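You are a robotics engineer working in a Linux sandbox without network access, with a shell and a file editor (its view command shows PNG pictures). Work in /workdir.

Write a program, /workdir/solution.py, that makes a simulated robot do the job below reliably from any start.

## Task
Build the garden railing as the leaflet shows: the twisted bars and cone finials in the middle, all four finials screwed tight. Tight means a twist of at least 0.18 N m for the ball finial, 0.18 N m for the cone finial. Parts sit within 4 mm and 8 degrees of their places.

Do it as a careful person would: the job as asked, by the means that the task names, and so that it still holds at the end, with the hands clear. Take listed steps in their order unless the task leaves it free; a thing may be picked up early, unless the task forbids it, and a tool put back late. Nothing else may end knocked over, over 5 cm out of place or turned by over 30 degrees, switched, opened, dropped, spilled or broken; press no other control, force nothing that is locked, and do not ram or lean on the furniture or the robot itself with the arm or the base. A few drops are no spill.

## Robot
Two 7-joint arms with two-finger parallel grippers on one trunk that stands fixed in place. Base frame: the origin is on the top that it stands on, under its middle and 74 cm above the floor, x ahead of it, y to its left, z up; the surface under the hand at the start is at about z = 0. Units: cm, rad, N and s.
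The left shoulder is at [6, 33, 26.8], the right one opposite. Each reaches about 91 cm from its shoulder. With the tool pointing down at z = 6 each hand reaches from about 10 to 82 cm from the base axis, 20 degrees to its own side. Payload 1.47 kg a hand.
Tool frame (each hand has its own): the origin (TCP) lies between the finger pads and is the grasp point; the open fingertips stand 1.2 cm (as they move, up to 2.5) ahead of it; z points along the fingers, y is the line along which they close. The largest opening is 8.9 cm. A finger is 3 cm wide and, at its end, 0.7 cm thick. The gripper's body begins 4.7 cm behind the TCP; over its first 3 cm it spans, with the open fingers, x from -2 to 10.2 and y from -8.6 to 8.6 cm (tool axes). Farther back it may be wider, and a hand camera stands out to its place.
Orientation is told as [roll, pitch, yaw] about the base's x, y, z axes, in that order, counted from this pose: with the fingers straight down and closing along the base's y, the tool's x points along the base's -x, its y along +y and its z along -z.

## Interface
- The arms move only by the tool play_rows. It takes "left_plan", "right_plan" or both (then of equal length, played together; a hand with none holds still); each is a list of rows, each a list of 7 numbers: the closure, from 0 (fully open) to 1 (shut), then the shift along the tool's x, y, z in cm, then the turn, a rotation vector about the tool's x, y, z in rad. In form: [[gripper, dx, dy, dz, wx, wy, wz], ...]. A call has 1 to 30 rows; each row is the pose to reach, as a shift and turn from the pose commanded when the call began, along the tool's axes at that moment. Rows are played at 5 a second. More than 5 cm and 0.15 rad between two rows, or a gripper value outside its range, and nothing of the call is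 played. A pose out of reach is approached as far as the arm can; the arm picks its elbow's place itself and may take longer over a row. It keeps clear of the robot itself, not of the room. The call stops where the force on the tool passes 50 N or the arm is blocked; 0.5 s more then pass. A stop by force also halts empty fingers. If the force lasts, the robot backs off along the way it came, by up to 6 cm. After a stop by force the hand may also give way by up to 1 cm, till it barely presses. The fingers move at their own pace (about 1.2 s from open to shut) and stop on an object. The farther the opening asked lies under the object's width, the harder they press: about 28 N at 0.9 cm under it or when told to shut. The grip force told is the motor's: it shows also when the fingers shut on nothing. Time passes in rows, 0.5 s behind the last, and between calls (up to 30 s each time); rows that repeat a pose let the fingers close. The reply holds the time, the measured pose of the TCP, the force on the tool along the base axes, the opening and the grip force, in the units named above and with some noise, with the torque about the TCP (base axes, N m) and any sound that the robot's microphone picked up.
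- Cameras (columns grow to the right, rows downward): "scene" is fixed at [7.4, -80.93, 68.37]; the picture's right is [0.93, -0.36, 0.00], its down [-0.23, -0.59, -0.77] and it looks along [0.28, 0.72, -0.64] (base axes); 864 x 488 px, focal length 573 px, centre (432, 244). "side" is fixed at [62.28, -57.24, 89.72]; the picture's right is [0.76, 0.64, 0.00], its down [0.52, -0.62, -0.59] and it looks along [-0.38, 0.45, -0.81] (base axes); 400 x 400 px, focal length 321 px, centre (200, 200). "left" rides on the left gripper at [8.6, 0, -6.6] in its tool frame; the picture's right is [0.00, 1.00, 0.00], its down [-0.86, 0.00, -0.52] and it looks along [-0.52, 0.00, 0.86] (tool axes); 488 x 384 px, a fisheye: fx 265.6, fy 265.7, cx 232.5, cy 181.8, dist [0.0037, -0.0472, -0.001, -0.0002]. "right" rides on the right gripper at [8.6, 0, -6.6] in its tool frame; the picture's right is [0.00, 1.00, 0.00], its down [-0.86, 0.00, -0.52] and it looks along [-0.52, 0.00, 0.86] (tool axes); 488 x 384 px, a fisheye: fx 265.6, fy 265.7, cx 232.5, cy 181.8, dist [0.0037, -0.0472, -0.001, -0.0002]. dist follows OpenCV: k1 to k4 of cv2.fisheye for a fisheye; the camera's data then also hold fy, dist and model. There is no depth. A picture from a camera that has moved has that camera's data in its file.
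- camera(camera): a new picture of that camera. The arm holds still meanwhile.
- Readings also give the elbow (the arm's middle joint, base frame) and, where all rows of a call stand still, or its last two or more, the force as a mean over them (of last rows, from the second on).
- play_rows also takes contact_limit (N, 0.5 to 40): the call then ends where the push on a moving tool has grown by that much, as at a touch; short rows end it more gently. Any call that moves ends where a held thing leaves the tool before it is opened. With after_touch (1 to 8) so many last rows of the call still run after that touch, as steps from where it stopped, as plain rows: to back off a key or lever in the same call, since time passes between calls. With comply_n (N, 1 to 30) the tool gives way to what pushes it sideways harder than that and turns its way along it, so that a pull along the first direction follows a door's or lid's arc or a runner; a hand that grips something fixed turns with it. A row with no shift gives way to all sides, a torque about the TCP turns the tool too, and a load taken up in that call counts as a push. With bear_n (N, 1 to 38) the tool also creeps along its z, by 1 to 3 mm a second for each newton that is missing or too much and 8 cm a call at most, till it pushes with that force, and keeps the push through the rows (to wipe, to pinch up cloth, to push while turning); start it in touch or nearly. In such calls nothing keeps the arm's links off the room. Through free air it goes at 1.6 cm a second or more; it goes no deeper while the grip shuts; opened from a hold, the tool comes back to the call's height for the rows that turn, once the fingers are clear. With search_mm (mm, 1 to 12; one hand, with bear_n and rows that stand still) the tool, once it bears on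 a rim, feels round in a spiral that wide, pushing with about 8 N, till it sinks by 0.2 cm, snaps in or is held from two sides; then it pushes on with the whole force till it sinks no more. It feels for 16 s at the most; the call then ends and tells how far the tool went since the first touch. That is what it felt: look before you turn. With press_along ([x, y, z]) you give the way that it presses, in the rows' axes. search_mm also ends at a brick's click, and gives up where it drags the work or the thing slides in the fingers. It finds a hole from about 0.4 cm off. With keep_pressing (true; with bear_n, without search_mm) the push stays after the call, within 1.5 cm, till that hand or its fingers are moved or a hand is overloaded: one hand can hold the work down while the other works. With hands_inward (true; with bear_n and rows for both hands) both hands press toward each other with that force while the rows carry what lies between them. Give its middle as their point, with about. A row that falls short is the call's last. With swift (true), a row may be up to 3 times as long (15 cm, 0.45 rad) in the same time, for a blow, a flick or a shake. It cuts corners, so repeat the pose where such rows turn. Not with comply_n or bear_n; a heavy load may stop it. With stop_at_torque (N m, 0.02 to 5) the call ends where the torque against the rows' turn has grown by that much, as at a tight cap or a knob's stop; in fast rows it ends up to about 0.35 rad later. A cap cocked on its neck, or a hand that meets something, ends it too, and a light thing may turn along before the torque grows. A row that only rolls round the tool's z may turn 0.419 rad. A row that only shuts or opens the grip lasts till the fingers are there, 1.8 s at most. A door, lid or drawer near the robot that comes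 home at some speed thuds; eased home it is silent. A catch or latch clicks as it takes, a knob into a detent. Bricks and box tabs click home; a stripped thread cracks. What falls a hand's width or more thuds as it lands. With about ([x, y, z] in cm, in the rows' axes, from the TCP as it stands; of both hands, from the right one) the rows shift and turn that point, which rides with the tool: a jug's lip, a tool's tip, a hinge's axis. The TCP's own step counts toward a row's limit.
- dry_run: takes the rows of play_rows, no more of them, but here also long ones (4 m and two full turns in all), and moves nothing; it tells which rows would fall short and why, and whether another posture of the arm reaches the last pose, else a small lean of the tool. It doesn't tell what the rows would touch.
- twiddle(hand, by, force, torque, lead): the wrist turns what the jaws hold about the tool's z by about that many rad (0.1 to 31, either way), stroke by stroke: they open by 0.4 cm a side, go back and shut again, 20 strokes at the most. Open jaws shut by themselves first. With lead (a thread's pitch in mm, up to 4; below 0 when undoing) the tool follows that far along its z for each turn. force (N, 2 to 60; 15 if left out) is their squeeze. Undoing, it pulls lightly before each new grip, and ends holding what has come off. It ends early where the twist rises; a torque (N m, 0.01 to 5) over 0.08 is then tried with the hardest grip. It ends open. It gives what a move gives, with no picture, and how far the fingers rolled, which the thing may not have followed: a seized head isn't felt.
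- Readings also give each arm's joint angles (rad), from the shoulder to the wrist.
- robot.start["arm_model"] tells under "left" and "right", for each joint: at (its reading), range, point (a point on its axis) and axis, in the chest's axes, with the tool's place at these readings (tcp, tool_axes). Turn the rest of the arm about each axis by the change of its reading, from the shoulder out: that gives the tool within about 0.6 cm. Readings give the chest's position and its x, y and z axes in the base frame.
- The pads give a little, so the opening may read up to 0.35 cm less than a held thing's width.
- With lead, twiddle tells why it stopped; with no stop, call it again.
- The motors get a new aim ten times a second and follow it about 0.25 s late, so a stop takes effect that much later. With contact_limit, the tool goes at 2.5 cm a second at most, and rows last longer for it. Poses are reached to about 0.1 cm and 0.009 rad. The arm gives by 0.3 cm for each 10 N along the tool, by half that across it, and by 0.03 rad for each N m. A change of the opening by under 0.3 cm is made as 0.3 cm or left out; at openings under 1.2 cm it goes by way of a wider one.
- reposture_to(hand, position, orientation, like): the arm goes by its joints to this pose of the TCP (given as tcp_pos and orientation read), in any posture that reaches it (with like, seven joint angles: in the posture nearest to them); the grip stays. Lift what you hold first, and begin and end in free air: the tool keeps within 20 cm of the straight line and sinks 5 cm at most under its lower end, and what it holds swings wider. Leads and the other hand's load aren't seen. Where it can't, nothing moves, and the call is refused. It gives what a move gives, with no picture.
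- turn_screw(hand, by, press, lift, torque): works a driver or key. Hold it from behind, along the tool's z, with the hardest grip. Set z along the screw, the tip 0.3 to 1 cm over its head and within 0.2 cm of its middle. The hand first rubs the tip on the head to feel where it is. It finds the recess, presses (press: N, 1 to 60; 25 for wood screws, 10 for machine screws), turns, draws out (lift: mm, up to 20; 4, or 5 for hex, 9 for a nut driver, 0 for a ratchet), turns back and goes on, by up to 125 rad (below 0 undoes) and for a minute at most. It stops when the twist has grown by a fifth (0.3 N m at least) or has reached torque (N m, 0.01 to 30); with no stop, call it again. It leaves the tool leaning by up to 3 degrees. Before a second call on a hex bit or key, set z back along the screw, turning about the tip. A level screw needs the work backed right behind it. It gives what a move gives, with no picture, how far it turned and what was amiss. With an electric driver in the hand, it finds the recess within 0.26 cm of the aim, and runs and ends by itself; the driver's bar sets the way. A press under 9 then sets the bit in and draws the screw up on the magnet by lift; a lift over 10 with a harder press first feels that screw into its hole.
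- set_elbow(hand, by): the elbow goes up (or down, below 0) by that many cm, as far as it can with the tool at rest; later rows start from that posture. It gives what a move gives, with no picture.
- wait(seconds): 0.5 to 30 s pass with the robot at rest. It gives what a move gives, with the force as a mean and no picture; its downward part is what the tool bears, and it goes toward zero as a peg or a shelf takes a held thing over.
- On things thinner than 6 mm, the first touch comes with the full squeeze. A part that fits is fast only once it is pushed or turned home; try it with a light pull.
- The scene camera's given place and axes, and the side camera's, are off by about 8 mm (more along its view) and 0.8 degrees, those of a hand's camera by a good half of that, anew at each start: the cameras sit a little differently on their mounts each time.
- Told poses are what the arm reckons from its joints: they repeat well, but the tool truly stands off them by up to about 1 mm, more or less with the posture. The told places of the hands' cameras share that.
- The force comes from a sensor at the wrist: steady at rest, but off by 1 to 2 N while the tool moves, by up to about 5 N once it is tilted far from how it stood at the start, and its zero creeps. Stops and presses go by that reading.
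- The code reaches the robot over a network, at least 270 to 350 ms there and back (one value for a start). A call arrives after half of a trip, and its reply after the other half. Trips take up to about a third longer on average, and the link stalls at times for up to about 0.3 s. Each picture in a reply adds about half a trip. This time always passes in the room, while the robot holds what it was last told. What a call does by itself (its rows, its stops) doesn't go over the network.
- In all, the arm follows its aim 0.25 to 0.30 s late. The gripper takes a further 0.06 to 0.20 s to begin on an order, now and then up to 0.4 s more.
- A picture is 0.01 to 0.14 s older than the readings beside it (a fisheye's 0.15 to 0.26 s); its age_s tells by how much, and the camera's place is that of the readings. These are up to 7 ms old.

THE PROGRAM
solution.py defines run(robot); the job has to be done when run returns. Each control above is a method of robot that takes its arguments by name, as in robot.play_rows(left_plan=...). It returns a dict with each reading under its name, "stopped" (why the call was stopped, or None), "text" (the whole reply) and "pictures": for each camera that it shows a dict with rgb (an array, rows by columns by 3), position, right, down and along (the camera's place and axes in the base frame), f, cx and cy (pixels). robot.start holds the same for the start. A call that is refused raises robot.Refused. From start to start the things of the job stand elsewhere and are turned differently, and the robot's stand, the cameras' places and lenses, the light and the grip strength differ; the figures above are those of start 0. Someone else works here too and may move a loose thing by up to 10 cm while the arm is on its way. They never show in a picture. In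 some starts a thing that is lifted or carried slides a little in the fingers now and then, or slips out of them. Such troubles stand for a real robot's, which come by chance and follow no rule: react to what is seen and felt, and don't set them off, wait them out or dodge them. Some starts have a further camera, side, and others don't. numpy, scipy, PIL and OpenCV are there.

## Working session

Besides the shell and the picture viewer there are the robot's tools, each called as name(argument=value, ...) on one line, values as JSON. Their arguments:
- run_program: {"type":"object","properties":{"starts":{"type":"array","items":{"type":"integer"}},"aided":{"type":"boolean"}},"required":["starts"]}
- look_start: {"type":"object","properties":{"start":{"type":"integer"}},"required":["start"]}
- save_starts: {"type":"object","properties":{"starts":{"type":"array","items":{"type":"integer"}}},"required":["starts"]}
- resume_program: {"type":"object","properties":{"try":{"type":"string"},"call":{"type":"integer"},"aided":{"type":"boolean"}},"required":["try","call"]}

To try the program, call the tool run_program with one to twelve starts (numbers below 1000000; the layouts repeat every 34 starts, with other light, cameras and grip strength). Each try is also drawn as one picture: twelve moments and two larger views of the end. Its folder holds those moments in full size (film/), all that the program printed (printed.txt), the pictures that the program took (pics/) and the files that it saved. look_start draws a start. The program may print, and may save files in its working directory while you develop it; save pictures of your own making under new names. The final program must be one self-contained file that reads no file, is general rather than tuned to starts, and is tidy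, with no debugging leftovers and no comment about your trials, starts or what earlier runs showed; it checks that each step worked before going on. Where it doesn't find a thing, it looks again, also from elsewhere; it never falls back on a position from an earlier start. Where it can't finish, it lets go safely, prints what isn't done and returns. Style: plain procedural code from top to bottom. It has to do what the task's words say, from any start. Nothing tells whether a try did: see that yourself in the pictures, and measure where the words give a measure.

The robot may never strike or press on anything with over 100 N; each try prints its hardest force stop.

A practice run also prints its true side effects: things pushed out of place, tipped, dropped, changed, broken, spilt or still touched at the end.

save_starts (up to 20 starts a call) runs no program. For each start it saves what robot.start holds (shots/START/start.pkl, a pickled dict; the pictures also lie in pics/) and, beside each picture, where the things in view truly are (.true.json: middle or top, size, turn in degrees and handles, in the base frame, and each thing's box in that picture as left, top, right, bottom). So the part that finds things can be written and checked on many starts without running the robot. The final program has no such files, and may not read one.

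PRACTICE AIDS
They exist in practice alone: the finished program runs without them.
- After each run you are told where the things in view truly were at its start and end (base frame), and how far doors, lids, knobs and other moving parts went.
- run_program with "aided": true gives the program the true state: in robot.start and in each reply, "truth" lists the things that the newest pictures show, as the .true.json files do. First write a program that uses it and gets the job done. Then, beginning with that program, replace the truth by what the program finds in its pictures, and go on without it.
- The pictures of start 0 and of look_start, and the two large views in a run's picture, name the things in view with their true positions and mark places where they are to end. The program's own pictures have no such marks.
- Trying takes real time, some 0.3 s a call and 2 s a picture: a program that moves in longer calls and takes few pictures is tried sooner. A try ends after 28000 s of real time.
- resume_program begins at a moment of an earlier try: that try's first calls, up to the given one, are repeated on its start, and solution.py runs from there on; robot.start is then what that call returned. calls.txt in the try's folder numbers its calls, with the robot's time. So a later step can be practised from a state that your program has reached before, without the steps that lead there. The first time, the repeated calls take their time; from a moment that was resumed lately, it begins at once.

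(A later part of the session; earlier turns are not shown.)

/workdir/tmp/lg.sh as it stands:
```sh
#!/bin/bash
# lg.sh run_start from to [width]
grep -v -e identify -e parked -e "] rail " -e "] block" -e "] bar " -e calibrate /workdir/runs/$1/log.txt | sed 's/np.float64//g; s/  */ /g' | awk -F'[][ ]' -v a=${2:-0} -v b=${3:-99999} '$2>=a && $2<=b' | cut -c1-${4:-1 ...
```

```bash
cd /workdir; tmp/lg.sh 016_start180 120 330 170 | grep -v -e "lying bar" -e MOVE | head -70; echo ...; tmp/lg.sh 016_start180 900 1700 230 | grep -v -e "lying bar" -e "short of"
```

```text
[124 p23] refit twisted [-0.065 0.042 0. ] 0.01 0.68 1
[127 p23] TRUE twisted bar [35.8, 33.2, 10.3] [0.8, 19.8] -58.0 0
[132 p23] grip [35.7, 33.13, 17.03] [0.007, 0.0, -1.014] F [-0.1, 0.1, 0.1] gap 0.81
[147 p25] held twisted [-0.105 0.002 -0. 0.001 -0.027 -0. ] 0.87
[147 p25] held twisted [-0.105 0.002 -0. 0.001 -0.027 -0. ] 0.87
[147 p25] railing [0.01 0.075] 0.8
[156 p25] over [ 0.02 -0.002]
[158 p25] gauge 0.03 [-0.2 -0.2 -1.4]
[166 p27] held twisted [ 0.076 0.016 0. 0.002 0.005 -0. ] 0.82
[166 p27] held twisted [ 0.076 0.016 0. 0.002 0.005 -0. ] 0.82
[166 p27] railing [-0.007 -0.014] 0.82
[175 p27] over [-0.033 -0.014]
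[175 p27] TRUE twisted bar [23.5, -6.0, 14.5] [5.0, 24.0] 180.0 1
[177 p27] in -0.04 [23.4, -6.03, 20.82] [0.0, 0.018, 3.14] F [-0.2, 0.1, -1.6] gap 0.81
[184 p27] hop [ 0.025 -0.05 ] [0.067 0.007] -0.79
[188 p27] down -0.03 [23.37, -6.03, 17.43] [0.0, 0.018, 3.14] F [0.0, 0.1, -1.5] gap 0.81
[193 p28] railing [0.01 0.047] 0.74
[193 p28] check twisted [((-0.07), 0.66), ((0.34), 0.47), ((1.33), 0.39), ((1.87), 0.51), ((2.89), 0.17), ((3.34), 0.18)]
[193 p28] TRUE twisted bar [23.5, -6.0, 10.7] [1.2, 20.2] 180.0 0
[193 p28] PLAN twisted 4.0 left 7.2 0 False [41.046 24.682 0.801]
[199 p29] refit twisted [-0.066 -0.149 -0.001] 0.01 0.88 1
[203 p29] TRUE twisted bar [41.1, 24.7, 10.3] [0.8, 19.8] -58.0 0
[208 p29] grip [41.02, 24.71, 17.03] [-0.004, -0.01, -1.019] F [0.0, 0.0, 0.4] gap 0.81
[222 p31] held twisted [-0.069 0.012 0. 0.002 -0.011 -0. ] 0.82
[222 p31] held twisted [-0.069 0.012 0. 0.002 -0.011 -0. ] 0.82
[222 p31] railing [-0.018 -0.021] 0.8
[231 p31] over [ 0.052 -0.027]
[234 p31] gauge 0.03 [-0.1 0.1 -1.2]
[241 p33] held twisted [ 0.088 -0.018 0. 0.001 0.002 -0. ] 0.84
[241 p33] held twisted [ 0.088 -0.018 0. 0.001 0.002 -0. ] 0.84
[241 p33] railing [ 0.004 -0.01 ] 0.75
[250 p33] over [0.027 0.027]
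[250 p33] TRUE twisted bar [23.5, -6.0, 10.7] [1.2, 20.2] 180.0 0
[254 p33] in -0.79 [23.29, 1.92, 20.07] [-0.002, 0.01, -3.138] F [0.0, -0.3, -1.3] gap 0.81
[258 p33] down -0.01 [23.32, 1.89, 17.45] [-0.002, 0.01, -3.138] F [-0.3, -0.1, -1.2] gap 0.81
[263 p34] railing [0.014 0.075] 0.87
[263 p34] check twisted [((-0.01), 0.67), ((0.36), 0.36), ((1.32), 0.32), ((2.02), 0.42), ((2.71), 0.19), ((3.28), 0.17)]
[263 p34] TRUE twisted bar [23.5, 2.0, 10.7] [1.2, 20.2] 180.0 0
[263 p34] PLAN plain -12.0 left 7.2 0 False [43.589 20.373 0.8 ]
[271 p35] refit plain [-0.158 -0.116 0. ] 0.01 0.9 1
[276 p35] TRUE plain bar [43.7, 20.4, 10.3] [0.8, 19.8] -58.0 0
[281 p35] grip [43.58, 20.36, 16.96] [0.0, 0.009, 0.557] F [-0.4, 0.0, 0.7] gap 0.81
[296 p37] held plain [ 0.122 0.038 -0. -0.001 -0.049 0. ] 0.87
[296 p37] held plain [ 0.122 0.038 -0. -0.001 -0.049 0. ] 0.87
[296 p37] railing [ 0.036 -0.119] 0.73
[305 p37] over [0.054 0.012]
[308 p37] gauge 0.01 [-0.3 -0.1 -1. ]
[315 p39] held plain [-0.114 0.009 -0. 0.002 -0.011 0. ] 0.91
[315 p39] held plain [-0.114 0.009 -0. 0.002 -0.011 0. ] 0.91
[315 p39] railing [-0.025 -0.011] 0.71
[324 p39] over [-0.031 -0.013]
[324 p39] TRUE plain bar [23.6, -13.9, 14.5] [4.9, 24.0] 90.0 3
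[326 p39] in -0.02 [23.37, -13.94, 20.76] [0.005, 0.061, 3.142] F [-0.1, -0.1, 0.1] gap 0.81
...
[902 p55] MOVE [23.32, 10.16, 20.77] [0.003, 0.073, 3.075] F [-0.4, -0.3, -0.6] gap 0.81
[902 p55] hop [-0.025 -0.125] [-0.016 -0.149] -0.03
[908 p55] MOVE [23.41, 10.07, 20.77] [0.003, 0.073, 3.075] F [0.0, -0.4, -0.6] gap 0.81
[908 p55] hop [-0.1 -0.025] [-0.112 -0.066] -0.03
[913 p55] MOVE [23.43, 9.95, 20.8] [0.003, 0.073, 3.075] F [0.1, -0.3, -0.7] gap 0.81
[913 p55] hop [-0.15 0.05] [-0.141 0.052] -0.0
[918 p55] MOVE [23.2, 10.13, 20.77] [0.003, 0.073, 3.075] F [0.2, -0.3, -0.8] gap 0.81
[918 p55] hop [ 0.1 -0.1] [ 0.101 -0.111] -0.03
[924 p55] MOVE [23.29, 9.86, 20.81] [0.003, 0.073, 3.075] F [0.3, -0.1, -0.8] gap 0.81
[924 p55] hop [0. 0.175] [-0.007 0.152] 0.01
[929 p55] MOVE [23.11, 10.0, 20.78] [0.003, 0.073, 3.075] F [0.3, 0.0, -1.0] gap 0.81
[929 p55] hop [0.175 0. ] [0.182 0.025] -0.02
[935 p55] MOVE [23.34, 10.07, 20.79] [0.003, 0.073, 3.075] F [-0.1, -0.5, -0.8] gap 0.81
[935 p55] hop [ 0. -0.075] [-0.042 -0.061] -0.01
[940 p55] MOVE [23.45, 9.85, 20.8] [0.003, 0.073, 3.075] F [-0.3, -0.1, -0.5] gap 0.81
[940 p55] hop [-0.125 0.175] [-0.168 0.151] -0.0
[945 p55] MOVE [23.19, 9.8, 20.81] [0.003, 0.073, 3.075] F [-0.1, -0.1, -0.8] gap 0.81
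[945 p55] hop [0.125 0.15 ] [0.088 0.219] 0.01
[951 p55] MOVE [23.54, 10.07, 20.8] [0.003, 0.073, 3.075] F [0.0, -0.4, -0.7] gap 0.81
[951 p55] hop [-0.225 -0.075] [-0.242 -0.075] -0.0
[956 p55] MOVE [23.28, 10.3, 20.81] [0.004, 0.072, 3.075] F [0.1, -0.4, -0.7] gap 0.81
[956 p55] hop [ 0.1 -0.225] [ 0.05 -0.27] 0.01
[964 p57] held plain [ 0.35 0.024 -0. -0. 0.042 0. ] 0.97
[964 p57] held plain [ 0.35 0.024 -0. -0. 0.042 0. ] 0.97
[964 p57] railing [-0.003 0.047] 0.7
[973 p57] over [-0.045 -0.028]
[973 p57] TRUE plain bar [23.7, 10.0, 14.4] [4.9, 24.0] 179.0 0
[975 p57] MOVE [23.65, 9.96, 20.78] [-0.002, 0.028, 3.138] F [0.1, -0.2, -1.1] gap 0.81
[975 p57] in -0.01 [23.65, 9.96, 20.78] [-0.002, 0.028, 3.138] F [0.1, -0.2, -1.1] gap 0.81
[982 p57] hop [0. 0.1] [0.025 0.062] -0.8
[986 p57] down 0.02 [23.64, 9.88, 17.41] [-0.002, 0.03, 3.138] F [0.1, 0.0, -1.1] gap 0.81
[991 p58] railing [0.025 0.006] 0.78
[991 p58] check plain [((-0.01), 0.88), ((0.6), 0.56), ((1.28), 0.47), ((2.38), 0.36), ((2.94), 0.28), ((3.39), 0.22)]
[991 p58] TRUE plain bar [23.5, 10.0, 10.7] [1.2, 20.2] -180.0 0
[991 p58] PLAN straight 0.0 left 6.4 0 False [ 35.925 -26.007 1.127]
[996 p59] refit straight [-0.109 0.074 0.182] 0.02 0.59 1
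[1000 p60] refit straight [0.027 0.034 0.04 ] 0.01 0.62 1
[1000 p60] TRUE straight rail [36.0, -25.8, 1.6] [1.2, 2.0] -80.0 0
[1006 p60] grip [35.92, -25.85, 3.24] [0.017, 0.0, 1.751] F [0.2, -0.3, 1.0] gap 2.4
[1020 p62] held straight [-0.056 0.091 0.015 -0.001 0.004 0.001] 0.72
[1020 p62] held straight [-0.045 0.091 0. -0.001 0.003 0.001] 0.73
[1020 p62] railing [-0.008 -0.065] 0.8
[1020 p62] pin [-0.028 -0.011] 0.55
[1020 p62] pin [0. 0.] 0.0
[1025 p62] over [ 0.072 -0.002]
[1025 p62] TRUE straight rail [23.5, -1.9, 20.8] [20.3, 21.3] -90.0 1
[1029 p62] in -0.80 [23.5, -1.98, 21.29] [-0.002, -0.001, 1.571] F [-0.1, -0.2, -3.0] gap 2.4
[1036 p62] down 0.17 [23.5, -2.05, 16.76] [-0.002, 0.0, 1.571] F [-0.1, 0.1, -1.2] gap 2.4
[1042 p63] railing [0.031 0.045] 0.79
[1042 p63] check straight [((0.07), 0.78), ((0.09), 0.67), ((1.46), 0.04), ((2.13), 0.14), ((3.01), 0.12), ((3.49), 0.06)]
[1042 p63] TRUE straight rail [23.5, -2.0, 15.1] [14.7, 15.5] -90.0 0
[1042 p63] PLAN knuckle -12.0 left 5.4 0 False [ 28.327 -28.071 -0. ]
[1077 p64] refit knuckle [-0.182 0.252 -0. ] 0.0 0.77 0.93
[1080 p65] refit knuckle [ 0.038 -0.035 0. ] 0.0 0.86 0.93
[1080 p65] TRUE copper knuckle [28.4, -27.9, 1.5] [0.0, 3.0] 72.0 0
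[1086 p65] grip [28.23, -27.89, 2.81] [0.0, -0.004, 2.093] F [0.2, -0.5, 1.2] gap 2.55
[1088 p65] detour 0
[1103 p67] held knuckle [ 0.014 0.095 -0.033 0.001 0.019 -0. ] 0.89
[1103 p67] held knuckle [-0.021 0.095 -0. 0.001 0. 0. ] 0.86
[1103 p67] railing [ 0.037 -0.055] 0.83
[1103 p67] pin [-0.099 -0.015] 0.65
[1108 p67] over [ 0.026 -0.048]
[1108 p67] TRUE copper knuckle [23.6, -14.1, 22.1] [20.5, 23.6] 43.0 0
[1112 p67] in -0.83 [23.52, -14.08, 22.18] [0.0, 0.0, 1.567] F [0.1, -0.4, 0.4] gap 2.55
[1117 p67] down 0.01 [23.49, -14.11, 18.32] [0.002, -0.002, 1.567] F [0.0, 0.0, 1.5] gap 2.55
[1123 p68] railing [0.029 0.022] 0.86
[1123 p68] check knuckle [((-0.07), 0.84), ((-0.02), 0.71), ((1.04), 0.11), ((2.4), 0.13), ((2.83), 0.07), ((3.48), 0.09)]
[1123 p68] TRUE copper knuckle [23.5, -14.1, 17.0] [15.5, 18.5] 43.0 0
[1123 p68] PLAN knuckle -4.0 right 5.0 0 False [ 26.233 -53.651 0. ]
[1158 p69] refit knuckle [ 0.102 0.17 -0. ] 0.0 0.78 0.94
[1161 p70] refit knuckle [ 0.033 -0.016 -0. ] 0.0 0.82 0.94
[1161 p70] TRUE copper knuckle [26.4, -53.5, 1.5] [0.0, 3.0] 49.0 0
[1167 p70] grip [26.34, -53.53, 2.84] [0.0, 0.0, 2.618] F [0.4, -0.3, 0.5] gap 2.61
[1171 p70] MOVE [26.34, -53.49, 24.22] [0.0, 0.005, 2.62] F [0.3, 0.0, 0.1] gap 0.0 stopped in row 5 (right hand): the held thing left the tool; the commanded pose is now the measured one
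[1171 p70] no route
[1171 p70] ASTRAY the part has left the fingers
[1207 p78] railing [-0.122 -0.015] 0.76
[1207 p78] stock lea[61.1 -4.8 0. ] foo[23.4 -2.1 0. ] res[ 35.9 -26. 0. ] blo[39.6 26.7 0. ] scr[ 46.6 -27. -0.1] knu[ 21.2 -42.5 -0. ] knu[ 9.3 -23.7 0. ] knu[ 20.6 -63.7 1.3]L bal[24.8 30.6 1.2]L con[16.6 31.1 1.7]L bal[22. 22.
[1207 p78] PLAN knuckle -4.0 right 3.7 0 False [ 20.566 -63.745 1.35 ]
[1226 p79] refit knuckle [ 0.423 0.356 -0. ] 1.57 0.41 0.89
[1229 p80] refit knuckle [-0.01 0.016 -0. ] 1.57 0.43 0.91
[1229 p80] TRUE copper knuckle [21.6, -62.0, 1.4] [-0.9, 3.6] -6.0 70
[1235 p80] grip [21.96, -61.15, 2.7] [-0.002, 1.051, 1.161] F [2.9, -0.6, 0.0] gap 2.64
[1251 p82] held knuckle [-0.332 -0.096 -0.005 -0.001 -0.027 0. ] 0.41
[1251 p82] held knuckle [-0.405 -0.115 -0. 0.001 0. -0. ] 0.32
[1251 p82] railing [ 0.162 -0.165] 0.66
[1251 p82] pin [0.027 0.011] 0.58
[1256 p82] over [ 0.026 -0.02 ]
[1256 p82] TRUE copper knuckle [23.6, -6.3, 22.0] [19.9, 24.0] -129.0 21
[1258 p82] MOVE [23.65, -4.96, 22.98] [0.0, -0.522, -1.58] F [1.8, 0.3, 0.5] gap 2.64
[1258 p82] in 0.34 [23.65, -4.96, 22.98] [0.0, -0.522, -1.58] F [1.8, 0.3, 0.5] gap 2.64
[1265 p84] held knuckle [-0.537 -0.041 0.183 0. 0.025 -0. ] 0.42
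[1265 p84] held knuckle [ 0.028 -0.009 -0. 0.001 0. -0. ] 0.38
[1265 p84] railing [-0.072 -0.006] 0.66
[1265 p84] pin [0.004 0.024] 0.57
[1270 p84] over [ 0.026 -0.056]
[1273 p84] gauge -0.13 [ 1.4 -0.2 0.6]
[1280 p86] held knuckle [-0.712 -0.045 0.119 0.001 0.031 -0. ] 0.48
[1280 p86] held knuckle [-0.328 -0.017 0. -0. 0. -0. ] 0.31
[1280 p86] railing [0.033 0.03 ] 0.64
[1280 p86] pin [0.049 0.058] 0.57
[1286 p86] over [ 0.002 -0.021]
[1286 p86] TRUE copper knuckle [23.6, -6.6, 21.8] [19.7, 23.8] -130.0 21
[1288 p86] MOVE [23.61, -5.36, 22.58] [-0.002, -0.522, -1.576] F [1.4, 0.1, -0.4] gap 2.64
[1288 p86] in 0.07 [23.61, -5.36, 22.58] [-0.002, -0.522, -1.576] F [1.4, 0.1, -0.4] gap 2.64
[1298 p86] MOVE [23.59, -6.11, 18.18] [-0.007, -0.534, -1.565] F [1.7, -0.3, 0.7] gap 2.55 the right tool went since the first touch: [-0.11, -0.78, -4.28] stopped in row 3 (right hand): it sank and bears again, or is held from tw
[1298 p86] press 15.88 [23.59, -6.11, 18.18] [-0.007, -0.534, -1.565] F [1.7, -0.3, 0.7] gap 2.55 the right tool went since the first touch: [-0.11, -0.78, -4.28] stopped in row 3 (right hand): it sank and bears again, or is held 
[1300 p86] MOVE [23.62, -6.08, 18.18] [-0.007, -0.534, -1.565] F [1.6, -0.1, 0.3] gap 2.55
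[1300 p86] down 0.38 [23.62, -6.08, 18.18] [-0.007, -0.534, -1.565] F [1.6, -0.1, 0.3] gap 2.55
[1317 p86] press 15.85 [23.54, -6.06, 18.15] [-0.005, -0.538, -1.585] F [1.2, -1.9, 4.8] gap 2.55 the right tool went since the first touch: [-0.09, 0.0, -0.02]
[1318 p86] MOVE [23.52, -6.06, 18.11] [-0.005, -0.538, -1.567] F [1.9, -0.2, 0.2] gap 2.55
[1318 p86] down 0.31 [23.52, -6.06, 18.11] [-0.005, -0.538, -1.567] F [1.9, -0.2, 0.2] gap 2.55
[1324 p87] railing [-0.162 0.074] 0.87
[1324 p87] check knuckle [((-0.01), 0.12), ((0.63), 0.01), ((1.5), 0.01), ((2.22), -0.04), ((2.65), 0.04), ((3.49), 0.01)]
[1324 p87] TRUE copper knuckle [23.5, -8.5, 17.0] [15.5, 18.5] -134.0 0
[1328 p88] railing [ 0.111 -0.073] 0.8
[1328 p88] check knuckle [((0.04), 0.08), ((0.68), 0.09), ((1.07), -0.0), ((2.43), 0.03), ((2.86), 0.04), ((3.46), 0.06)]
[1328 p88] TRUE copper knuckle [23.5, -8.5, 17.0] [15.5, 18.5] -134.0 0
[1357 p96] railing [-0.068 0.208] 0.73
[1409 p101] stock lea[61.1 -4.8 0. ] foo[23.3 -2.1 0. ] res[ 35.9 -26. 0. ] blo[39.6 26.7 0. ] scr[ 46.6 -27. -0. ] knu[ 21.2 -42.5 0. ] knu[ 9.3 -23.7 0. ] con[16.6 31.1 1.7]L bal[24.8 30.6 1.2]L bal[22. 22.1 1.2]L knu[ 21.3 -42.
[1409 p101] PLAN knuckle -4.0 right 3.1 1.2 False [ 21.349 -42.474 0. ]
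[1422 p102] refit knuckle [ 0.115 0.095 -0. ] 0.0 0.83 0.31
[1422 p102] ASTRAY the knuckle is not where it was
[1457 p110] railing [ 0.012 -0.002] 0.74
[1510 p115] stock lea[61.1 -4.8 0. ] foo[23.3 -2.1 0. ] res[ 35.9 -26. 0. ] blo[39.6 26.7 0. ] scr[ 46.6 -27. -0.1] knu[ 21.3 -42.5 -0. ] knu[ 9.3 -23.6 0. ] bal[24.8 30.6 1.2]L con[16.6 31.1 1.7]L bal[22. 22.1 1.2]L knu[ 21.3 -42
[1510 p115] PLAN knuckle -4.0 right 3.1 1.2 False [ 21.346 -42.48 0. ]
[1523 p116] refit knuckle [ 0.104 0.123 -0. ] 0.0 0.84 0.23
[1523 p116] ASTRAY the knuckle is not where it was
[1557 p124] railing [0.009 0.015] 0.75
[1612 p129] stock lea[61.1 -4.8 0. ] foo[23.3 -2.1 0. ] res[ 35.9 -26. 0. ] blo[39.6 26.7 0. ] scr[ 46.6 -27. -0.1] knu[ 21.3 -42.5 -0. ] knu[ 9.3 -23.6 0. ] con[16.6 31.1 1.7]L bal[24.8 30.6 1.2]L bal[22. 22.1 1.2]L knu[ 21.4 -42
[1612 p129] PLAN knuckle -4.0 right 3.2 1.2 False [ 21.383 -42.469 0. ]
[1624 p130] refit knuckle [ 0.065 0.097 -0. ] 0.0 0.76 0.27
[1624 p130] ASTRAY the knuckle is not where it was
```

```bash
cd /workdir; tmp/lg.sh 016_start175 120 610 170 | grep -v -e "lying bar" -e MOVE | head -90; grep calibrate runs/016_start{175,180,192,195}/log.txt
```

```text
[127 p22] detour 0
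[136 p23] detour 0
[156 p25] short of ['twisted']
[203 p30] short of ['twisted']
[229 p32] detour 0
[250 p35] stock lea[65.3 -8.2 0. ] foo[28.5 -7. 0. ] blo[38.9 22.5 0. ] twi[37. 29.8 0.8] pla[38.4 24.8 0.8] pla[40.7 15. 0.8] str[ 43.9 -27.8 1. ] scr[ 52.8 -12.5 -0.3] 
[258 p37] twist [ 0.077 -0.014 -0.011 -0.042]
[258 p37] PLAN twisted -4.0 right 7.4 0 False [39.173 20.039 0.8 ]
[270 p38] refit twisted [0.047 0.019 0. ] 0.01 0.93 1
[274 p38] TRUE twisted bar [39.3, 20.0, 10.3] [0.8, 19.8] -77.0 0
[279 p38] grip [39.4, 20.06, 17.03] [0.009, -0.005, 1.817] F [0.1, 0.2, -0.4] gap 0.8
[296 p40] held twisted [ 0.032 -0.114 0. 0.006 -0.001 -0. ] 0.78
[296 p40] held twisted [ 0.032 -0.114 0. 0.006 -0.001 -0. ] 0.78
[296 p40] railing [0.111 0.019] 0.82
[304 p40] over [-0.034 -0.023]
[307 p40] gauge 0.06 [-0.3 0. -1.7]
[314 p42] held twisted [ 0.162 -0.004 0. 0.001 0.008 -0. ] 0.77
[314 p42] held twisted [ 0.162 -0.004 0. 0.001 0.008 -0. ] 0.77
[314 p42] railing [ 0.006 -0.001] 0.82
[324 p42] over [-0.008 0.006]
[324 p42] TRUE twisted bar [28.7, -11.1, 14.5] [4.9, 24.0] -5.0 1
[326 p42] in -0.16 [28.7, -11.07, 20.73] [-0.009, -0.009, -3.141] F [0.2, 0.7, -1.9] gap 0.8
[334 p42] hop [0.1 0. ] [0.142 0.048] 0.0
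[339 p42] hop [ 0.025 -0.05 ] [-0.021 -0.072] -0.15
[345 p42] hop [0.025 0.075] [0.042 0.076] -0.16
[352 p42] hop [-0.125 0.025] [-0.119 0.008] 0.02
[358 p42] hop [ 0.1 -0.075] [ 0.081 -0.164] 0.01
[363 p42] hop [ 0.1 -0.05] [ 0.031 -0.042] -0.14
[369 p42] hop [-0.075 0.125] [-0.078 0.118] 0.02
[374 p42] hop [-0.1 -0.125] [-0.159 -0.134] 0.01
[380 p42] hop [0.05 0.125] [0.062 0.086] -0.14
[384 p42] hop [ 0.15 -0.075] [0.009 0.056] 0.81
[388 p42] hop [-0.025 -0.2 ] [0.019 0.076] 0.8
[392 p42] hop [0.05 0.2 ] [-0.011 0.076] 0.8
[396 p42] hop [-0.2 0.1] [-0.011 0.106] 0.8
[400 p42] hop [-0.05 -0.175] [0.019 0.028] 0.8
[408 p44] held twisted [ 0.056 0.025 0. -0.005 0.024 0. ] 0.55
[408 p44] held twisted [ 0.056 0.025 0. -0.005 0.024 0. ] 0.55
[408 p44] railing [0.001 0.014] 0.84
[412 p44] TRUE twisted bar [28.4, -11.0, 14.1] [4.6, 23.7] 0.0 1
[412 p44] in 4.20 [28.75, -10.99, 25.08] [-0.005, -0.026, -3.142] F [0.1, 0.5, -2.0] gap 0.77
[420 p46] held twisted [ 0.521 0.028 0. -0.006 0.061 0. ] 0.5
[420 p46] held twisted [ 0.521 0.028 0. -0.006 0.061 0. ] 0.5
[420 p46] railing [ 0.019 -0.024] 0.87
[429 p46] gauge 4.21 [-0.6 0.5 -2.2]
[437 p48] held twisted [-0.334 0.034 -0. 0.003 -0.077 0. ] 0.76
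[437 p48] held twisted [-0.334 0.034 -0. 0.003 -0.077 0. ] 0.76
[437 p48] railing [-0.007 -0.007] 0.84
[446 p48] over [-0.005 -0.012]
[446 p48] TRUE twisted bar [28.4, -11.1, 14.4] [4.9, 23.9] 4.0 1
[448 p48] in 0.01 [28.66, -10.99, 25.07] [0.0, -0.016, -3.072] F [-0.2, 0.3, -1.5] gap 0.77
[454 p48] hop [ 0. -0.05] [-0.066 -0.011] 0.01
[459 p48] hop [0.05 0. ] [-0.018 -0.01 ] 0.04
[464 p48] hop [0.1 0.025] [0.124 0.01 ] 0.02
[469 p48] hop [-0.025 -0.125] [-0.004 -0.101] 0.04
[475 p48] hop [0.025 0.1 ] [0.101 0.112] 0.02
[480 p48] hop [-0.1 0.1] [-0.146 0.118] 0.03
[485 p48] hop [ 0.125 -0.125] [ 0.131 -0.031] 0.03
[491 p48] hop [-0.125 -0.075] [-0.172 -0.07 ] -0.15
[498 p48] hop [-0.025 0.175] [-0.015 0.17 ] 0.02
[504 p48] hop [-0.15 0. ] [-0.142 0.079] 0.02
[510 p48] hop [0. 0.025] [-0.065 0.023] -0.18
[517 p48] hop [ 0.1 -0.15] [ 0.034 -0.134] 0.04
[522 p48] hop [-0.1 -0.2] [-0.086 -0.126] 0.01
[528 p48] hop [0.05 0.025] [0.036 0.005] -0.16
[536 p50] held twisted [-0.003 -0.004 0. -0. -0.004 -0. ] 0.86
[536 p50] held twisted [-0.003 -0.004 0. -0. -0.004 -0. ] 0.86
[536 p50] railing [-0.012 0.006] 0.79
[544 p50] over [0.004 0.011]
[544 p50] TRUE twisted bar [28.5, -11.0, 14.4] [4.8, 23.9] -5.0 1
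[547 p50] in -0.14 [28.53, -10.85, 24.93] [0.005, -0.009, 3.075] F [0.2, 0.5, -1.9] gap 0.77
[553 p50] hop [-0.05 0.025] [-0.057 -0.031] -0.16
[560 p50] hop [0.025 0.075] [0.016 0.064] -0.15
[566 p50] hop [ 0.1 -0.05] [ 0.045 -0.013] -0.15
[574 p50] hop [-0.1 0.05] [-0.048 0.038] 0.01
[579 p50] hop [ 0. -0.15] [ 0.038 -0.046] -0.15
[586 p50] hop [-0.1 -0.075] [-0.055 -0.013] 0.01
[592 p50] hop [0.075 0.1 ] [0.145 0.142] -0.0
[598 p50] hop [ 0.025 -0.15 ] [-0.037 -0.139] -0.19
[605 p50] hop [-0.05 0.15] [-0.01 0.211] 0.01
runs/016_start175/log.txt:[33 p8] calibrate 8 [-0.003  0.025  0.001  0.005 -0.046 -0.     0.266  0.09   0.05   0.001  0.002  0.004 -0.165  0.044  0.032  0.003  0.005  0.005] 0.91
runs/016_start175/log.txt:[92 p20] calibrate 20 [-0.011 -0.05  -0.001  0.055 -0.081  0.06  -0.128 -0.365 -0.251 -0.008  0.001 -0.004  0.062 -0.21   0.05  -0.003 -0.002  0.002] 0.85
runs/016_start180/log.txt:[36 p8] calibrate 8 [-0.109  0.16   0.001 -0.02  -0.007 -0.001  0.129  0.513  0.269  0.006  0.    -0.003  0.134 -0.058  0.387 -0.001  0.004 -0.005] 0.91
runs/016_start180/log.txt:[95 p20] calibrate 20 [ 0.027 -0.086 -0.003 -0.082  0.016  0.046 -0.221 -0.163 -0.157 -0.004  0.003  0.003  0.091 -0.065  0.104 -0.002 -0.003  0.002] 0.81
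runs/016_start192/log.txt:[37 p8] calibrate 8 [-0.302 -0.039  0.018 -0.005  0.013 -0.    -0.342 -0.163 -0.292  0.005  0.    -0.006  0.619  0.063 -0.056  0.001 -0.002  0.003] 0.93
runs/016_start192/log.txt:[90 p17] calibrate 17 [ 0.033 -0.014  0.002  0.028  0.04   0.03  -0.074 -0.307 -0.006 -0.006  0.    -0.001 -0.06  -0.073  0.052 -0.001  0.001 -0.002] 0.82
runs/016_start195/log.txt:[41 p8] calibrate 8 [ 0.678  0.377 -0.002  0.001 -0.012  0.002  0.344  0.128  0.824 -0.008  0.009 -0.001 -0.202  0.078 -0.24  -0.001 -0.004 -0.003] 0.9
runs/016_start195/log.txt:[102 p17] calibrate 17 [-0.031  0.017  0.001  0.04  -0.008  0.012  0.022  0.043  0.035  0.001 -0.001 -0.002 -0.104 -0.19  -0.156 -0.004  0.001  0.001] 0.81
```

```bash
cd /workdir; ls runs | head -30 | tr '\n' ' '; echo; head -c 2500 dev/e4.py; echo ------; head -c 3000 dev/e5.py; echo -----; head -c 2500 dev/e6.py
```

```text
003_start0 004_start0 004_start17 004_start2 004_start6 005_start0 006_start0 007_start0 008_start0 009_start0 010_start0 010_start31 010_start32 011_start102 011_start119 011_start123 012_start136 012_start137 012_start138 012_start139 012_start140 012_start141 012_start142 012_start144 012_start145 012_start153 012_start157 012_start158 013_start136 013_start137 
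def run(robot):
    begin(robot); truth_things(robot.start['truth'])
    try: main()
    finally: dev_save()
def main():
    h='right'; R=named('scrolled')[0]['pose']; label('scroll')
    for x in (14,-14):
      for s in (1,-1):
        opts=[{'path':[facing(apply(R,(x,0,1.6)),d,heading(R[:3,1]*s)+a,p,0,0,dn)],'cost':abs(a)*3+(d-12)*.1-3*(p+dn)} for d in(12,15,18) for p in(.4,.6,.8) for a in(0,.2,-.2) for dn in (0,) ]
        opts=[dict(o,path=[o['path'][0]@pose((0,0,0))]) for o in opts]
        opts+=[{'path':[facing(apply(R,(x,0,1.6)),d,heading(R[:3,1]*s)+a,p,0,0,dn)],'cost':abs(a)*3+(d-12)*.1+3*(p+dn)-3} for d in(14,17,20) for p in(-1.0,-1.2,-1.4) for a in(0,.2,-.2) for dn in (-.2,) ]
        o=go(choose(h,opts,OPEN,floor=0),least=.5)
        if o: v=look(h); debug(x,s,v['eye'][:3,3],v['eye'][:3,2])
    goto('right',tool_pose((28,-48,36),-1.6))
    h='left'; label('twist')
    for B in [t['pose'] for t in named('twisted bar')]:
        opts=[{'path':[facing(apply(B,(0,0,10)),d,heading(B[:3,1]*s)+a,p,0,0,0)],'cost':abs(a)*3+(d-12)*.1-3*p} for d in(14,17,20) for p in(.6,.8,1.0) for a in(0,.2,-.2) for s in (1,-1)]
        o=go(choose(h,opts,OPEN,floor=0),least=.5)
        if o: v=look(h); debug(v['eye'][:3,3],v['eye'][:3,2])
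------
def screw(hold, seat):
    hand=hold['hand']; kind=hold['kind']; label('screw')
    me=lambda:sorted([t for t in DEV['truth'] if kind in t['name']],key=lambda t:norm(np.array(t['centre'])-seat[:3,3]))[0]
    look(hand); debug('T',me()['foot_top_z'],me()['yaw'],me()['tilt'])
    for k in range(7):
        floor=21.75+tip_ahead(2.7)
        r=keep(S['robot'].twiddle(hand=hand,by=9.4,force=15,torque=.26,lead=1.0)); S['aim'][hand]=tool_now(hand); S['closure'][hand]=1-gap_now(hand)/OPEN
        say('tw',hand); look(hand); debug('T',me()['centre'],me()['foot_top_z'],me()['yaw'],me()['tilt'])
        if 'twist' in r['text']: break
        if kind=='ball' and S['aim'][hand][2,3]<floor+.15: slide(hand,raised(S['aim'][hand],floor+.15-S['aim'][hand][2,3]))
def run(robot):
    begin(robot); S.update(busy=None)
    T=robot.start['truth']; truth_things(T)
    for t in T:
        if t['name']=='railing leaflet': S['room'][0]=(flat_pose(*t['centre'][:2],13,np.radians(t['yaw'])),(21,10,13.5),0)
    S['foot']=named('foot')[0]
    try: main()
    except Stuck as e: debug('STUCK',e)
    finally: dev_save()
def settle(thing,hand):
    # truth gives no tilt direction: try all
    if not lying(thing) or thing['kind'] not in FINIALS: return
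    employ(hand); c=apply(thing['pose'],(0,0,HALF[thing['kind']]))
    go(choose(hand,[{'path':[facing(c,d,y)],'cost':d*.1} for y in np.arange(8)*np.pi/4 for d in (22,28,34)],gap_now(hand)),least=1); v=look(hand); best=[]
    for a in np.arange(12)*np.pi/6:
        R=turn((0,0,a))@turn((0,lean(thing['pose']),0)); t=dict(thing); thing['pose']=pose(c-R[:,2]*HALF[thing['kind']],R); best.append(refit(thing,[v]))
    thing['pose']=max(best,key=lambda b:b[1])[0]; debug('settle',[round(b[1],2) for b in best])
def main():
    for h in ('right','left'):
        employ(h); calibrate(h,S['foot'])
    for kind,x in STEPS:
        for attempt in range(4):
            thing=min(loose(kind),key=lambda t:norm(t['pose'][:3,3]-apply(foot(),(x,0,0))))
            settle(thing,'left')
            plans=plan_carry(thing,lambda held:seatings(kind,held,x))
            if not plans:
                spots=free_spots(kind,x,thing['pose'][:3,3])
                plans=plan_carry(thing,lambda held:standings(kind,held,spots))
                if not plans: raise Stuck('no plan stand')
                hold=take(thing,plans[0])
                if hold: stand_up(thing,hold,spots)
                continue
            debug('PLAN',kind,x,[(p['hand'],round(p['score'],1)) for p in plans[:3]])
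            hold=take(thing,plans[0])
            if hold:
                if put(thing,hold,x): break
                raise Stuck('dropped')
        else: raise Stuck('attempts')
    park(S['busy'])
-----
OVERVIEW = [(26, 6, 0.0), (50, 18, 0.6), (34, 22, 1.57), (46, 10, 3.14)]
def fence(far, right, left):
    return [(pose((far + 50, 0, 50)), (50, 300, 100), 0), (pose((0, left + 50, 50)), (300, 50, 100), 0), (pose((0, right - 50, 50)), (300, 50, 100), 0)]
def run(robot):
    begin(robot); S.update(busy=None)
    T=robot.start['truth']
    tl,trr=tool_now('left')[:3,3],tool_now('right')[:3,3]
    slab=(pose((70,0,0)),(49,200,27),0)
    C=np.vstack([link_spheres(*chain(h,joints_now(h)[None])[:2])[0][0] for h in HANDS])
    S['room']=[slab]+fence(max(68,C[:,0].max()+16),min(-47,C[:,1].min()-14),max(47,C[:,1].max()+14))
    try:
        park('right'); park('left'); park('right')
        S['room']=[slab]+fence(68,-47,47)
        for hand,side in (('left',1),('right',-1)):
            employ(hand); label('over')
            for x,y,yaw in OVERVIEW:
                opts=[{'path':[tool_pose((x,side*y,42),side*(yaw+a),0.1)],'cost':abs(a)} for a in (0,.3,-.3)]
                if go(choose(hand,opts,OPEN),least=.5): look(hand)
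                else: debug('no view',hand,x,y)
        import sys
        TR=pickle.load(open('/workdir/data/truth.pkl','rb'))
        f=[t for t in T+DEV['truth'] if t['name']=='foot rail']
        allt={}
        for p in DEV['pics']:
            for t in p['truth'] or []: allt[t['name'],tuple(np.round(t['centre']))]=t
        T=list(allt.values()); S['foot']={'kind':'foot','pose':true_pose([t for t in T if t['name']=='foot rail'][0])}
        C=np.array([t['centre'] for t in T])
        S['room']=[(pose((70,0,0)),(49,200,20.5),0),(pose((100,0,0)),(48,200,27),0) if C[:,0].max()<76 else (pose((50,-80,0)),(30,54,27),0)]+fence(max(68,C[:,0].max()+8),min(-47,C[:,1].min()-10),max(47,C[:,1].max()+6))
        for hand in ('right','left'):
            employ(hand); label('cal'); calibrate(hand,S['foot'])
        label('grid')
        for hand,ys in (('left',(40,14)),('right',(-12,-38,-64))):
            employ(hand)
            for k,y in enumerate(ys):
                for x in (14,38,62)[::1-2*(k%2)]:
                    opts=[{'path':[facing(np.array([x,y,0.]),d,a,p,down=-.2)],'cost':.1*(d-38)+abs(p-.2)*2+.2*abs(wrap(a-heading(-S['aim'][hand][:2,0])))} for a in np.arange(8)*np.pi/4 for d in (40,46,54) for p in (.2,-.15)]
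                    if go(choose(hand,opts,OPEN,swivels=(0,)),least=.8,tries=3): look(hand)
                    else: debug('no view',hand,x,y)
    except Exception as e: debug('STUCK',e)
    finally: dev_save()
```

```bash
cd /workdir; tmp/lg.sh 016_start180 326 900 170 | grep -v -e "lying bar" -e MOVE -e "] hop" -e railing -e check | uniq; echo; tmp/lg.sh 016_start195 250 2000 170 | grep -v -e "lying bar" -e MOVE -e "] hop" -e railing -e check -e "short of"| uniq | head -120
```

```text
[326 p39] in -0.02 [23.37, -13.94, 20.76] [0.005, 0.061, 3.142] F [-0.1, -0.1, 0.1] gap 0.81
[409 p41] held plain [-0.093 -0.009 -0. 0. -0.007 -0. ] 0.91
[418 p41] over [-0.024 -0.041]
[418 p41] TRUE plain bar [23.5, -14.0, 14.4] [4.9, 23.9] 89.0 3
[420 p41] in 0.03 [23.18, -14.02, 20.81] [-0.003, 0.068, -3.141] F [-0.4, -0.3, -1.0] gap 0.81
[500 p43] held plain [-0.027 -0.007 -0. 0. 0.021 -0. ] 0.89
[509 p43] over [-0.021 0.024]
[509 p43] TRUE plain bar [23.4, -14.1, 14.3] [4.8, 23.9] 93.0 2
[511 p43] in 0.06 [23.21, -14.09, 20.84] [-0.004, 0.045, -3.069] F [-0.1, -0.1, -0.9] gap 0.81
[528 p43] down 0.65 [23.16, -14.0, 18.03] [-0.002, 0.045, -3.067] F [0.9, -0.8, -3.0] gap 0.81
[531 p43] press 1.25 [23.21, -14.09, 17.43] [-0.007, 0.051, -3.065] F [0.7, -0.5, -0.1] gap 0.81 the left tool went since the first touch: [0.06, 0.0, -0.56] stopped in r
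[532 p43] down 0.08 [23.24, -14.16, 17.46] [-0.007, 0.052, -3.065] F [0.2, -0.5, -1.1] gap 0.81
[537 p44] TRUE plain bar [23.5, -14.0, 10.7] [1.2, 20.2] 90.0 0
[537 p44] PLAN plain 12.0 left 7.2 0 False [38.347 28.876 0.8 ]
[543 p45] refit plain [-0.167 0.012 0. ] 0.01 0.85 1
[546 p45] TRUE plain bar [38.4, 28.9, 10.3] [0.8, 19.8] -58.0 0
[551 p45] grip [38.33, 28.88, 16.99] [0.0, 0.007, -1.021] F [0.1, 0.0, 0.6] gap 0.81
[564 p47] held plain [-0.043 0.05 -0. 0.003 -0.053 0. ] 0.91
[573 p47] over [-0.004 -0.02 ]
[576 p47] gauge 0.03 [-0.1 -0.4 -0.9]
[583 p49] held plain [ 0.06 0.019 -0. -0.002 0.001 0. ] 0.91
[592 p49] over [0.043 0.096]
[592 p49] TRUE plain bar [23.6, 9.9, 14.5] [5.0, 24.0] -180.0 3
[595 p49] in -0.04 [23.26, 9.96, 20.78] [0.002, 0.057, 3.14] F [-0.3, -0.4, -1.1] gap 0.81
[677 p51] held plain [-0.066 -0.011 -0. -0. -0.015 -0. ] 0.9
[686 p51] over [-0.002 0.044]
[686 p51] TRUE plain bar [23.7, 9.9, 14.5] [4.9, 24.0] -180.0 3
[688 p51] in -0.06 [23.37, 9.86, 20.76] [-0.005, 0.065, 3.14] F [-0.3, -0.3, 0.1] gap 0.81
[770 p53] held plain [ 0.369 -0.004 0. -0.002 0.044 0. ] 0.97
[779 p53] over [ 0.013 -0.008]
[779 p53] TRUE plain bar [23.6, 10.0, 14.4] [4.9, 23.9] -175.0 0
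[781 p53] in 0.00 [23.54, 10.01, 20.81] [0.005, 0.028, -3.072] F [-0.1, -0.4, -0.8] gap 0.81
[870 p55] held plain [-0.385 0. -0. 0.001 -0.051 0. ] 0.92
[879 p55] over [ 0.005 -0.018]
[879 p55] TRUE plain bar [23.6, 10.0, 14.4] [4.9, 24.0] 175.0 3
[881 p55] in -0.04 [23.32, 10.02, 20.76] [0.003, 0.073, 3.075] F [0.1, -0.4, 0.0] gap 0.81

[252 p30] over [ 0.014 -0.016]
[252 p30] TRUE twisted bar [26.8, 20.1, 10.7] [1.2, 20.2] -177.0 0
[255 p30] in -0.12 [26.28, 28.02, 20.68] [0.0, 0.024, -3.089] F [-0.2, 0.2, -1.6] gap 0.79
[340 p32] held twisted [-0.187 0.035 -0. 0. -0.023 0. ] 0.89
[349 p32] over [0.023 0.052]
[349 p32] TRUE twisted bar [26.8, 20.1, 10.7] [1.2, 20.2] -177.0 0
[351 p32] in 0.07 [26.15, 28.0, 20.86] [0.003, 0.042, -3.088] F [-0.1, 0.3, -1.5] gap 0.79
[435 p34] held twisted [-0.047 0.01 -0. -0.006 -0.017 0. ] 0.86
[444 p34] over [0.016 0.083]
[444 p34] TRUE twisted bar [26.8, 20.1, 10.7] [1.2, 20.2] -177.0 0
[446 p34] in 0.01 [26.04, 28.03, 20.8] [0.007, 0.063, -3.02] F [0.0, 0.1, -1.6] gap 0.79
[530 p36] held twisted [-0.025 -0.008 -0. 0.001 -0.009 0. ] 0.88
[539 p36] over [ 0.012 -0.087]
[539 p36] TRUE twisted bar [26.8, 20.1, 10.7] [1.2, 20.2] -177.0 0
[541 p36] in 0.02 [26.0, 28.23, 20.8] [0.01, 0.073, 3.129] F [0.4, 0.0, -0.4] gap 0.79
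[558 p36] down 0.65 [25.95, 28.17, 18.03] [0.009, 0.073, 3.13] F [3.0, 0.2, -0.7] gap 0.79
[562 p36] press 1.26 [26.07, 28.18, 17.45] [0.005, 0.063, 3.137] F [0.9, 0.0, -0.9] gap 0.79 the left tool went since the first touch: [0.1, 0.0, -0.59] stopped in row 3 
[563 p36] down 0.06 [26.12, 28.17, 17.44] [0.006, 0.065, 3.138] F [0.1, 0.2, -0.3] gap 0.79
[568 p37] TRUE twisted bar [26.4, 28.1, 10.7] [1.2, 20.2] -177.0 0
[568 p37] PLAN plain -12.0 left 7.2 0 False [49.747 40.286 0.8 ]
[575 p38] refit plain [-0.074 -0.22 -0. ] 0.0 0.93 1
[578 p38] TRUE plain bar [49.6, 40.2, 10.3] [0.8, 19.8] -76.0 0
[584 p38] grip [49.73, 40.11, 16.97] [0.004, 0.002, 1.818] F [0.0, 0.1, -0.1] gap 0.79
[597 p40] held plain [ 0.276 0.006 -0. -0. 0.009 0. ] 1.0
[606 p40] over [-0.038 -0.007]
[608 p40] gauge 0.13 [-0.2 0. -1.5]
[616 p42] held plain [ 0.175 0.011 -0. 0.002 0.008 0. ] 1.0
[625 p42] over [-0.027 0.028]
[625 p42] TRUE plain bar [27.0, 12.1, 14.4] [4.9, 23.9] -176.0 1
[628 p42] in -0.78 [26.84, 12.1, 20.12] [0.0, -0.012, 0.052] F [0.2, 0.3, -1.9] gap 0.79
[633 p42] down -0.01 [26.87, 12.07, 17.49] [0.0, -0.012, 0.052] F [1.3, 0.1, -1.9] gap 0.79
[638 p43] TRUE plain bar [27.3, 12.1, 10.7] [1.2, 20.2] -177.0 0
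[638 p43] PLAN plain 12.0 left 6.7 0 False [47.069 49.831 0.8 ]
[647 p44] refit plain [ 0.156 0.29 -0. ] 0.0 0.86 1
[650 p44] TRUE plain bar [47.2, 49.9, 10.3] [0.8, 19.8] -76.0 0
[656 p44] grip [47.23, 50.02, 16.98] [0.0, 0.004, -1.328] F [-0.1, 0.1, 0.0] gap 0.79
[670 p46] held plain [ 0.18 -0.014 -0. -0.003 -0.029 -0. ] 0.95
[678 p46] over [ 0.019 -0.011]
[681 p46] gauge 0.15 [-0.2 0.3 -1.8]
[689 p48] held plain [-0.111 -0.003 -0. -0.001 -0.011 0. ] 0.9
[697 p48] over [-0.046 0.036]
[697 p48] TRUE plain bar [26.2, 36.0, 14.5] [5.0, 24.1] -174.0 2
[700 p48] in -0.04 [26.06, 35.98, 20.89] [0.003, 0.044, -3.087] F [0.1, -0.1, -1.5] gap 0.79
[787 p50] held plain [-0.106 -0.019 -0. 0.003 -0.024 0. ] 0.94
[796 p50] over [-0.048 -0.018]
[796 p50] TRUE plain bar [26.2, 36.0, 14.5] [5.0, 24.1] -173.0 2
[798 p50] in -0.03 [26.0, 36.02, 20.9] [0.0, 0.063, -3.087] F [0.2, 0.3, -2.1] gap 0.79
[886 p52] held plain [-0.084 0.018 -0. -0.002 -0.014 0. ] 0.91
[895 p52] over [ 0.01 -0.012]
[895 p52] TRUE plain bar [26.1, 36.1, 14.5] [5.0, 24.0] -169.0 2
[897 p52] in -0.05 [25.92, 36.07, 20.88] [0.005, 0.073, -3.023] F [-0.3, 0.1, -1.8] gap 0.79
[984 p54] held plain [-0.06 0.016 -0. 0.002 -0.017 0. ] 0.88
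[993 p54] over [-0.057 -0.006]
[993 p54] TRUE plain bar [26.1, 36.0, 14.5] [5.0, 24.0] -175.0 2
[995 p54] in -0.09 [25.83, 36.01, 20.84] [0.0, 0.092, 3.133] F [0.1, 0.1, -1.8] gap 0.79
[1081 p56] held plain [-0.082 -0.018 -0. -0.001 -0.01 0. ] 0.84
[1090 p56] over [ 0.002 -0.023]
[1090 p56] TRUE plain bar [25.9, 36.1, 14.4] [4.9, 24.0] -170.0 2
[1093 p56] in -0.05 [25.71, 36.09, 20.87] [0.005, 0.105, -3.089] F [0.0, 0.1, -2.0] gap 0.79
[1178 p56] ASTRAY the plain bar does not go in
[1192 p56] over [ 0.066 -0.002]
[1192 p56] TRUE plain bar [47.2, 50.0, 13.9] [4.3, 23.4] -69.0 1
[1195 p56] in -0.08 [47.23, 49.73, 20.24] [0.007, 0.106, -1.328] F [0.2, 0.0, -1.6] gap 0.79
[1282 p64] stock lea[66.1 21.8 0. ] foo[26.6 24.1 0. ] res[39.8 5.6 0. ] blo[47.9 47.6 0. ] pla[47.3 50. 0.8] str[39.8 5.5 1.1] scr[49.5 11.4 0.5] knu[13.1 2. 0. ] knu[ 3
[1282 p64] PLAN plain 12.0 left 6.0 0 False [47.338 49.968 0.8 ]
[1297 p65] refit plain [-0.187 0.107 0. ] 0.01 0.81 1
[1300 p65] TRUE plain bar [47.2, 50.0, 10.3] [0.8, 19.8] -69.0 0
[1306 p65] grip [47.24, 50.13, 16.93] [-0.005, -0.003, -1.328] F [0.0, 0.0, 0.1] gap 0.79
[1323 p67] held plain [-0.01 0.025 -0. 0. -0.011 0. ] 0.99
[1332 p67] over [-0.032 -0.006]
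[1334 p67] gauge 0.06 [ 0.1 0.2 -0.9]
[1342 p69] held plain [-0.121 0.001 0. -0.001 -0.006 0. ] 1.0
[1351 p69] over [-0.004 0.019]
[1351 p69] TRUE plain bar [26.0, 36.1, 14.5] [5.0, 24.0] 11.0 1
[1354 p69] in -0.12 [26.07, 36.11, 20.67] [-0.002, 0.017, 0.056] F [0.0, 0.0, -1.6] gap 0.79
[1441 p71] held plain [-0.136 0.016 0. -0.003 -0.009 -0. ] 0.99
[1450 p71] over [-0.047 -0.064]
[1450 p71] TRUE plain bar [26.1, 36.0, 14.5] [5.0, 24.0] 12.0 2
[1452 p71] in -0.13 [26.25, 35.91, 20.66] [0.007, 0.028, 0.054] F [0.2, 0.1, -1.6] gap 0.79
[1538 p73] held plain [-0.197 0.023 0. 0. 0.003 -0. ] 0.99
[1547 p73] over [-0.015 -0.035]
[1547 p73] TRUE plain bar [26.3, 36.1, 14.5] [4.9, 24.0] 17.0 3
[1549 p73] in -0.03 [26.41, 36.07, 20.76] [0.002, 0.024, 0.127] F [0.1, 0.1, -1.3] gap 0.79
[1634 p75] held plain [-0.166 0.024 0. 0. 0.003 -0. ] 0.97
[1643 p75] over [-0.02 0.013]
[1643 p75] TRUE plain bar [26.3, 36.1, 14.5] [4.9, 24.0] 11.0 3
[1646 p75] in -0.16 [26.5, 35.97, 20.63] [0.003, 0.015, -0.005] F [0.5, -0.2, -0.2] gap 0.79
[1741 p77] held plain [-0.05 0.014 0. -0.003 0.008 -0. ] 0.98
[1750 p77] over [-0.013 -0.033]
[1750 p77] TRUE plain bar [26.5, 36.0, 14.4] [4.9, 23.9] 14.0 4
[1753 p77] in -0.10 [26.69, 35.93, 20.69] [0.011, 0.016, 0.056] F [0.8, 0.1, -1.1] gap 0.79
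[1833 p77] ASTRAY the plain bar does not go in
[1850 p77] over [ 0.028 -0.023]
[1850 p77] TRUE plain bar [47.2, 49.6, 13.9] [4.4, 23.5] -65.0 4
[1853 p77] in -0.12 [47.25, 49.43, 20.08] [0.002, 0.009, -1.33] F [0.7, 0.5, -1.5] gap 0.79
[1972 p85] stock lea[66.1 21.8 0. ] foo[26.6 24.1 0. ] res[39.8 5.6 0. ] blo[47.9 47.6 -0. ] str[39.8 5.6 1.1] scr[49.6 11.4 0.5] knu[13.1 2. 0. ] knu[ 31.6 -16.1 0. ] kn
```

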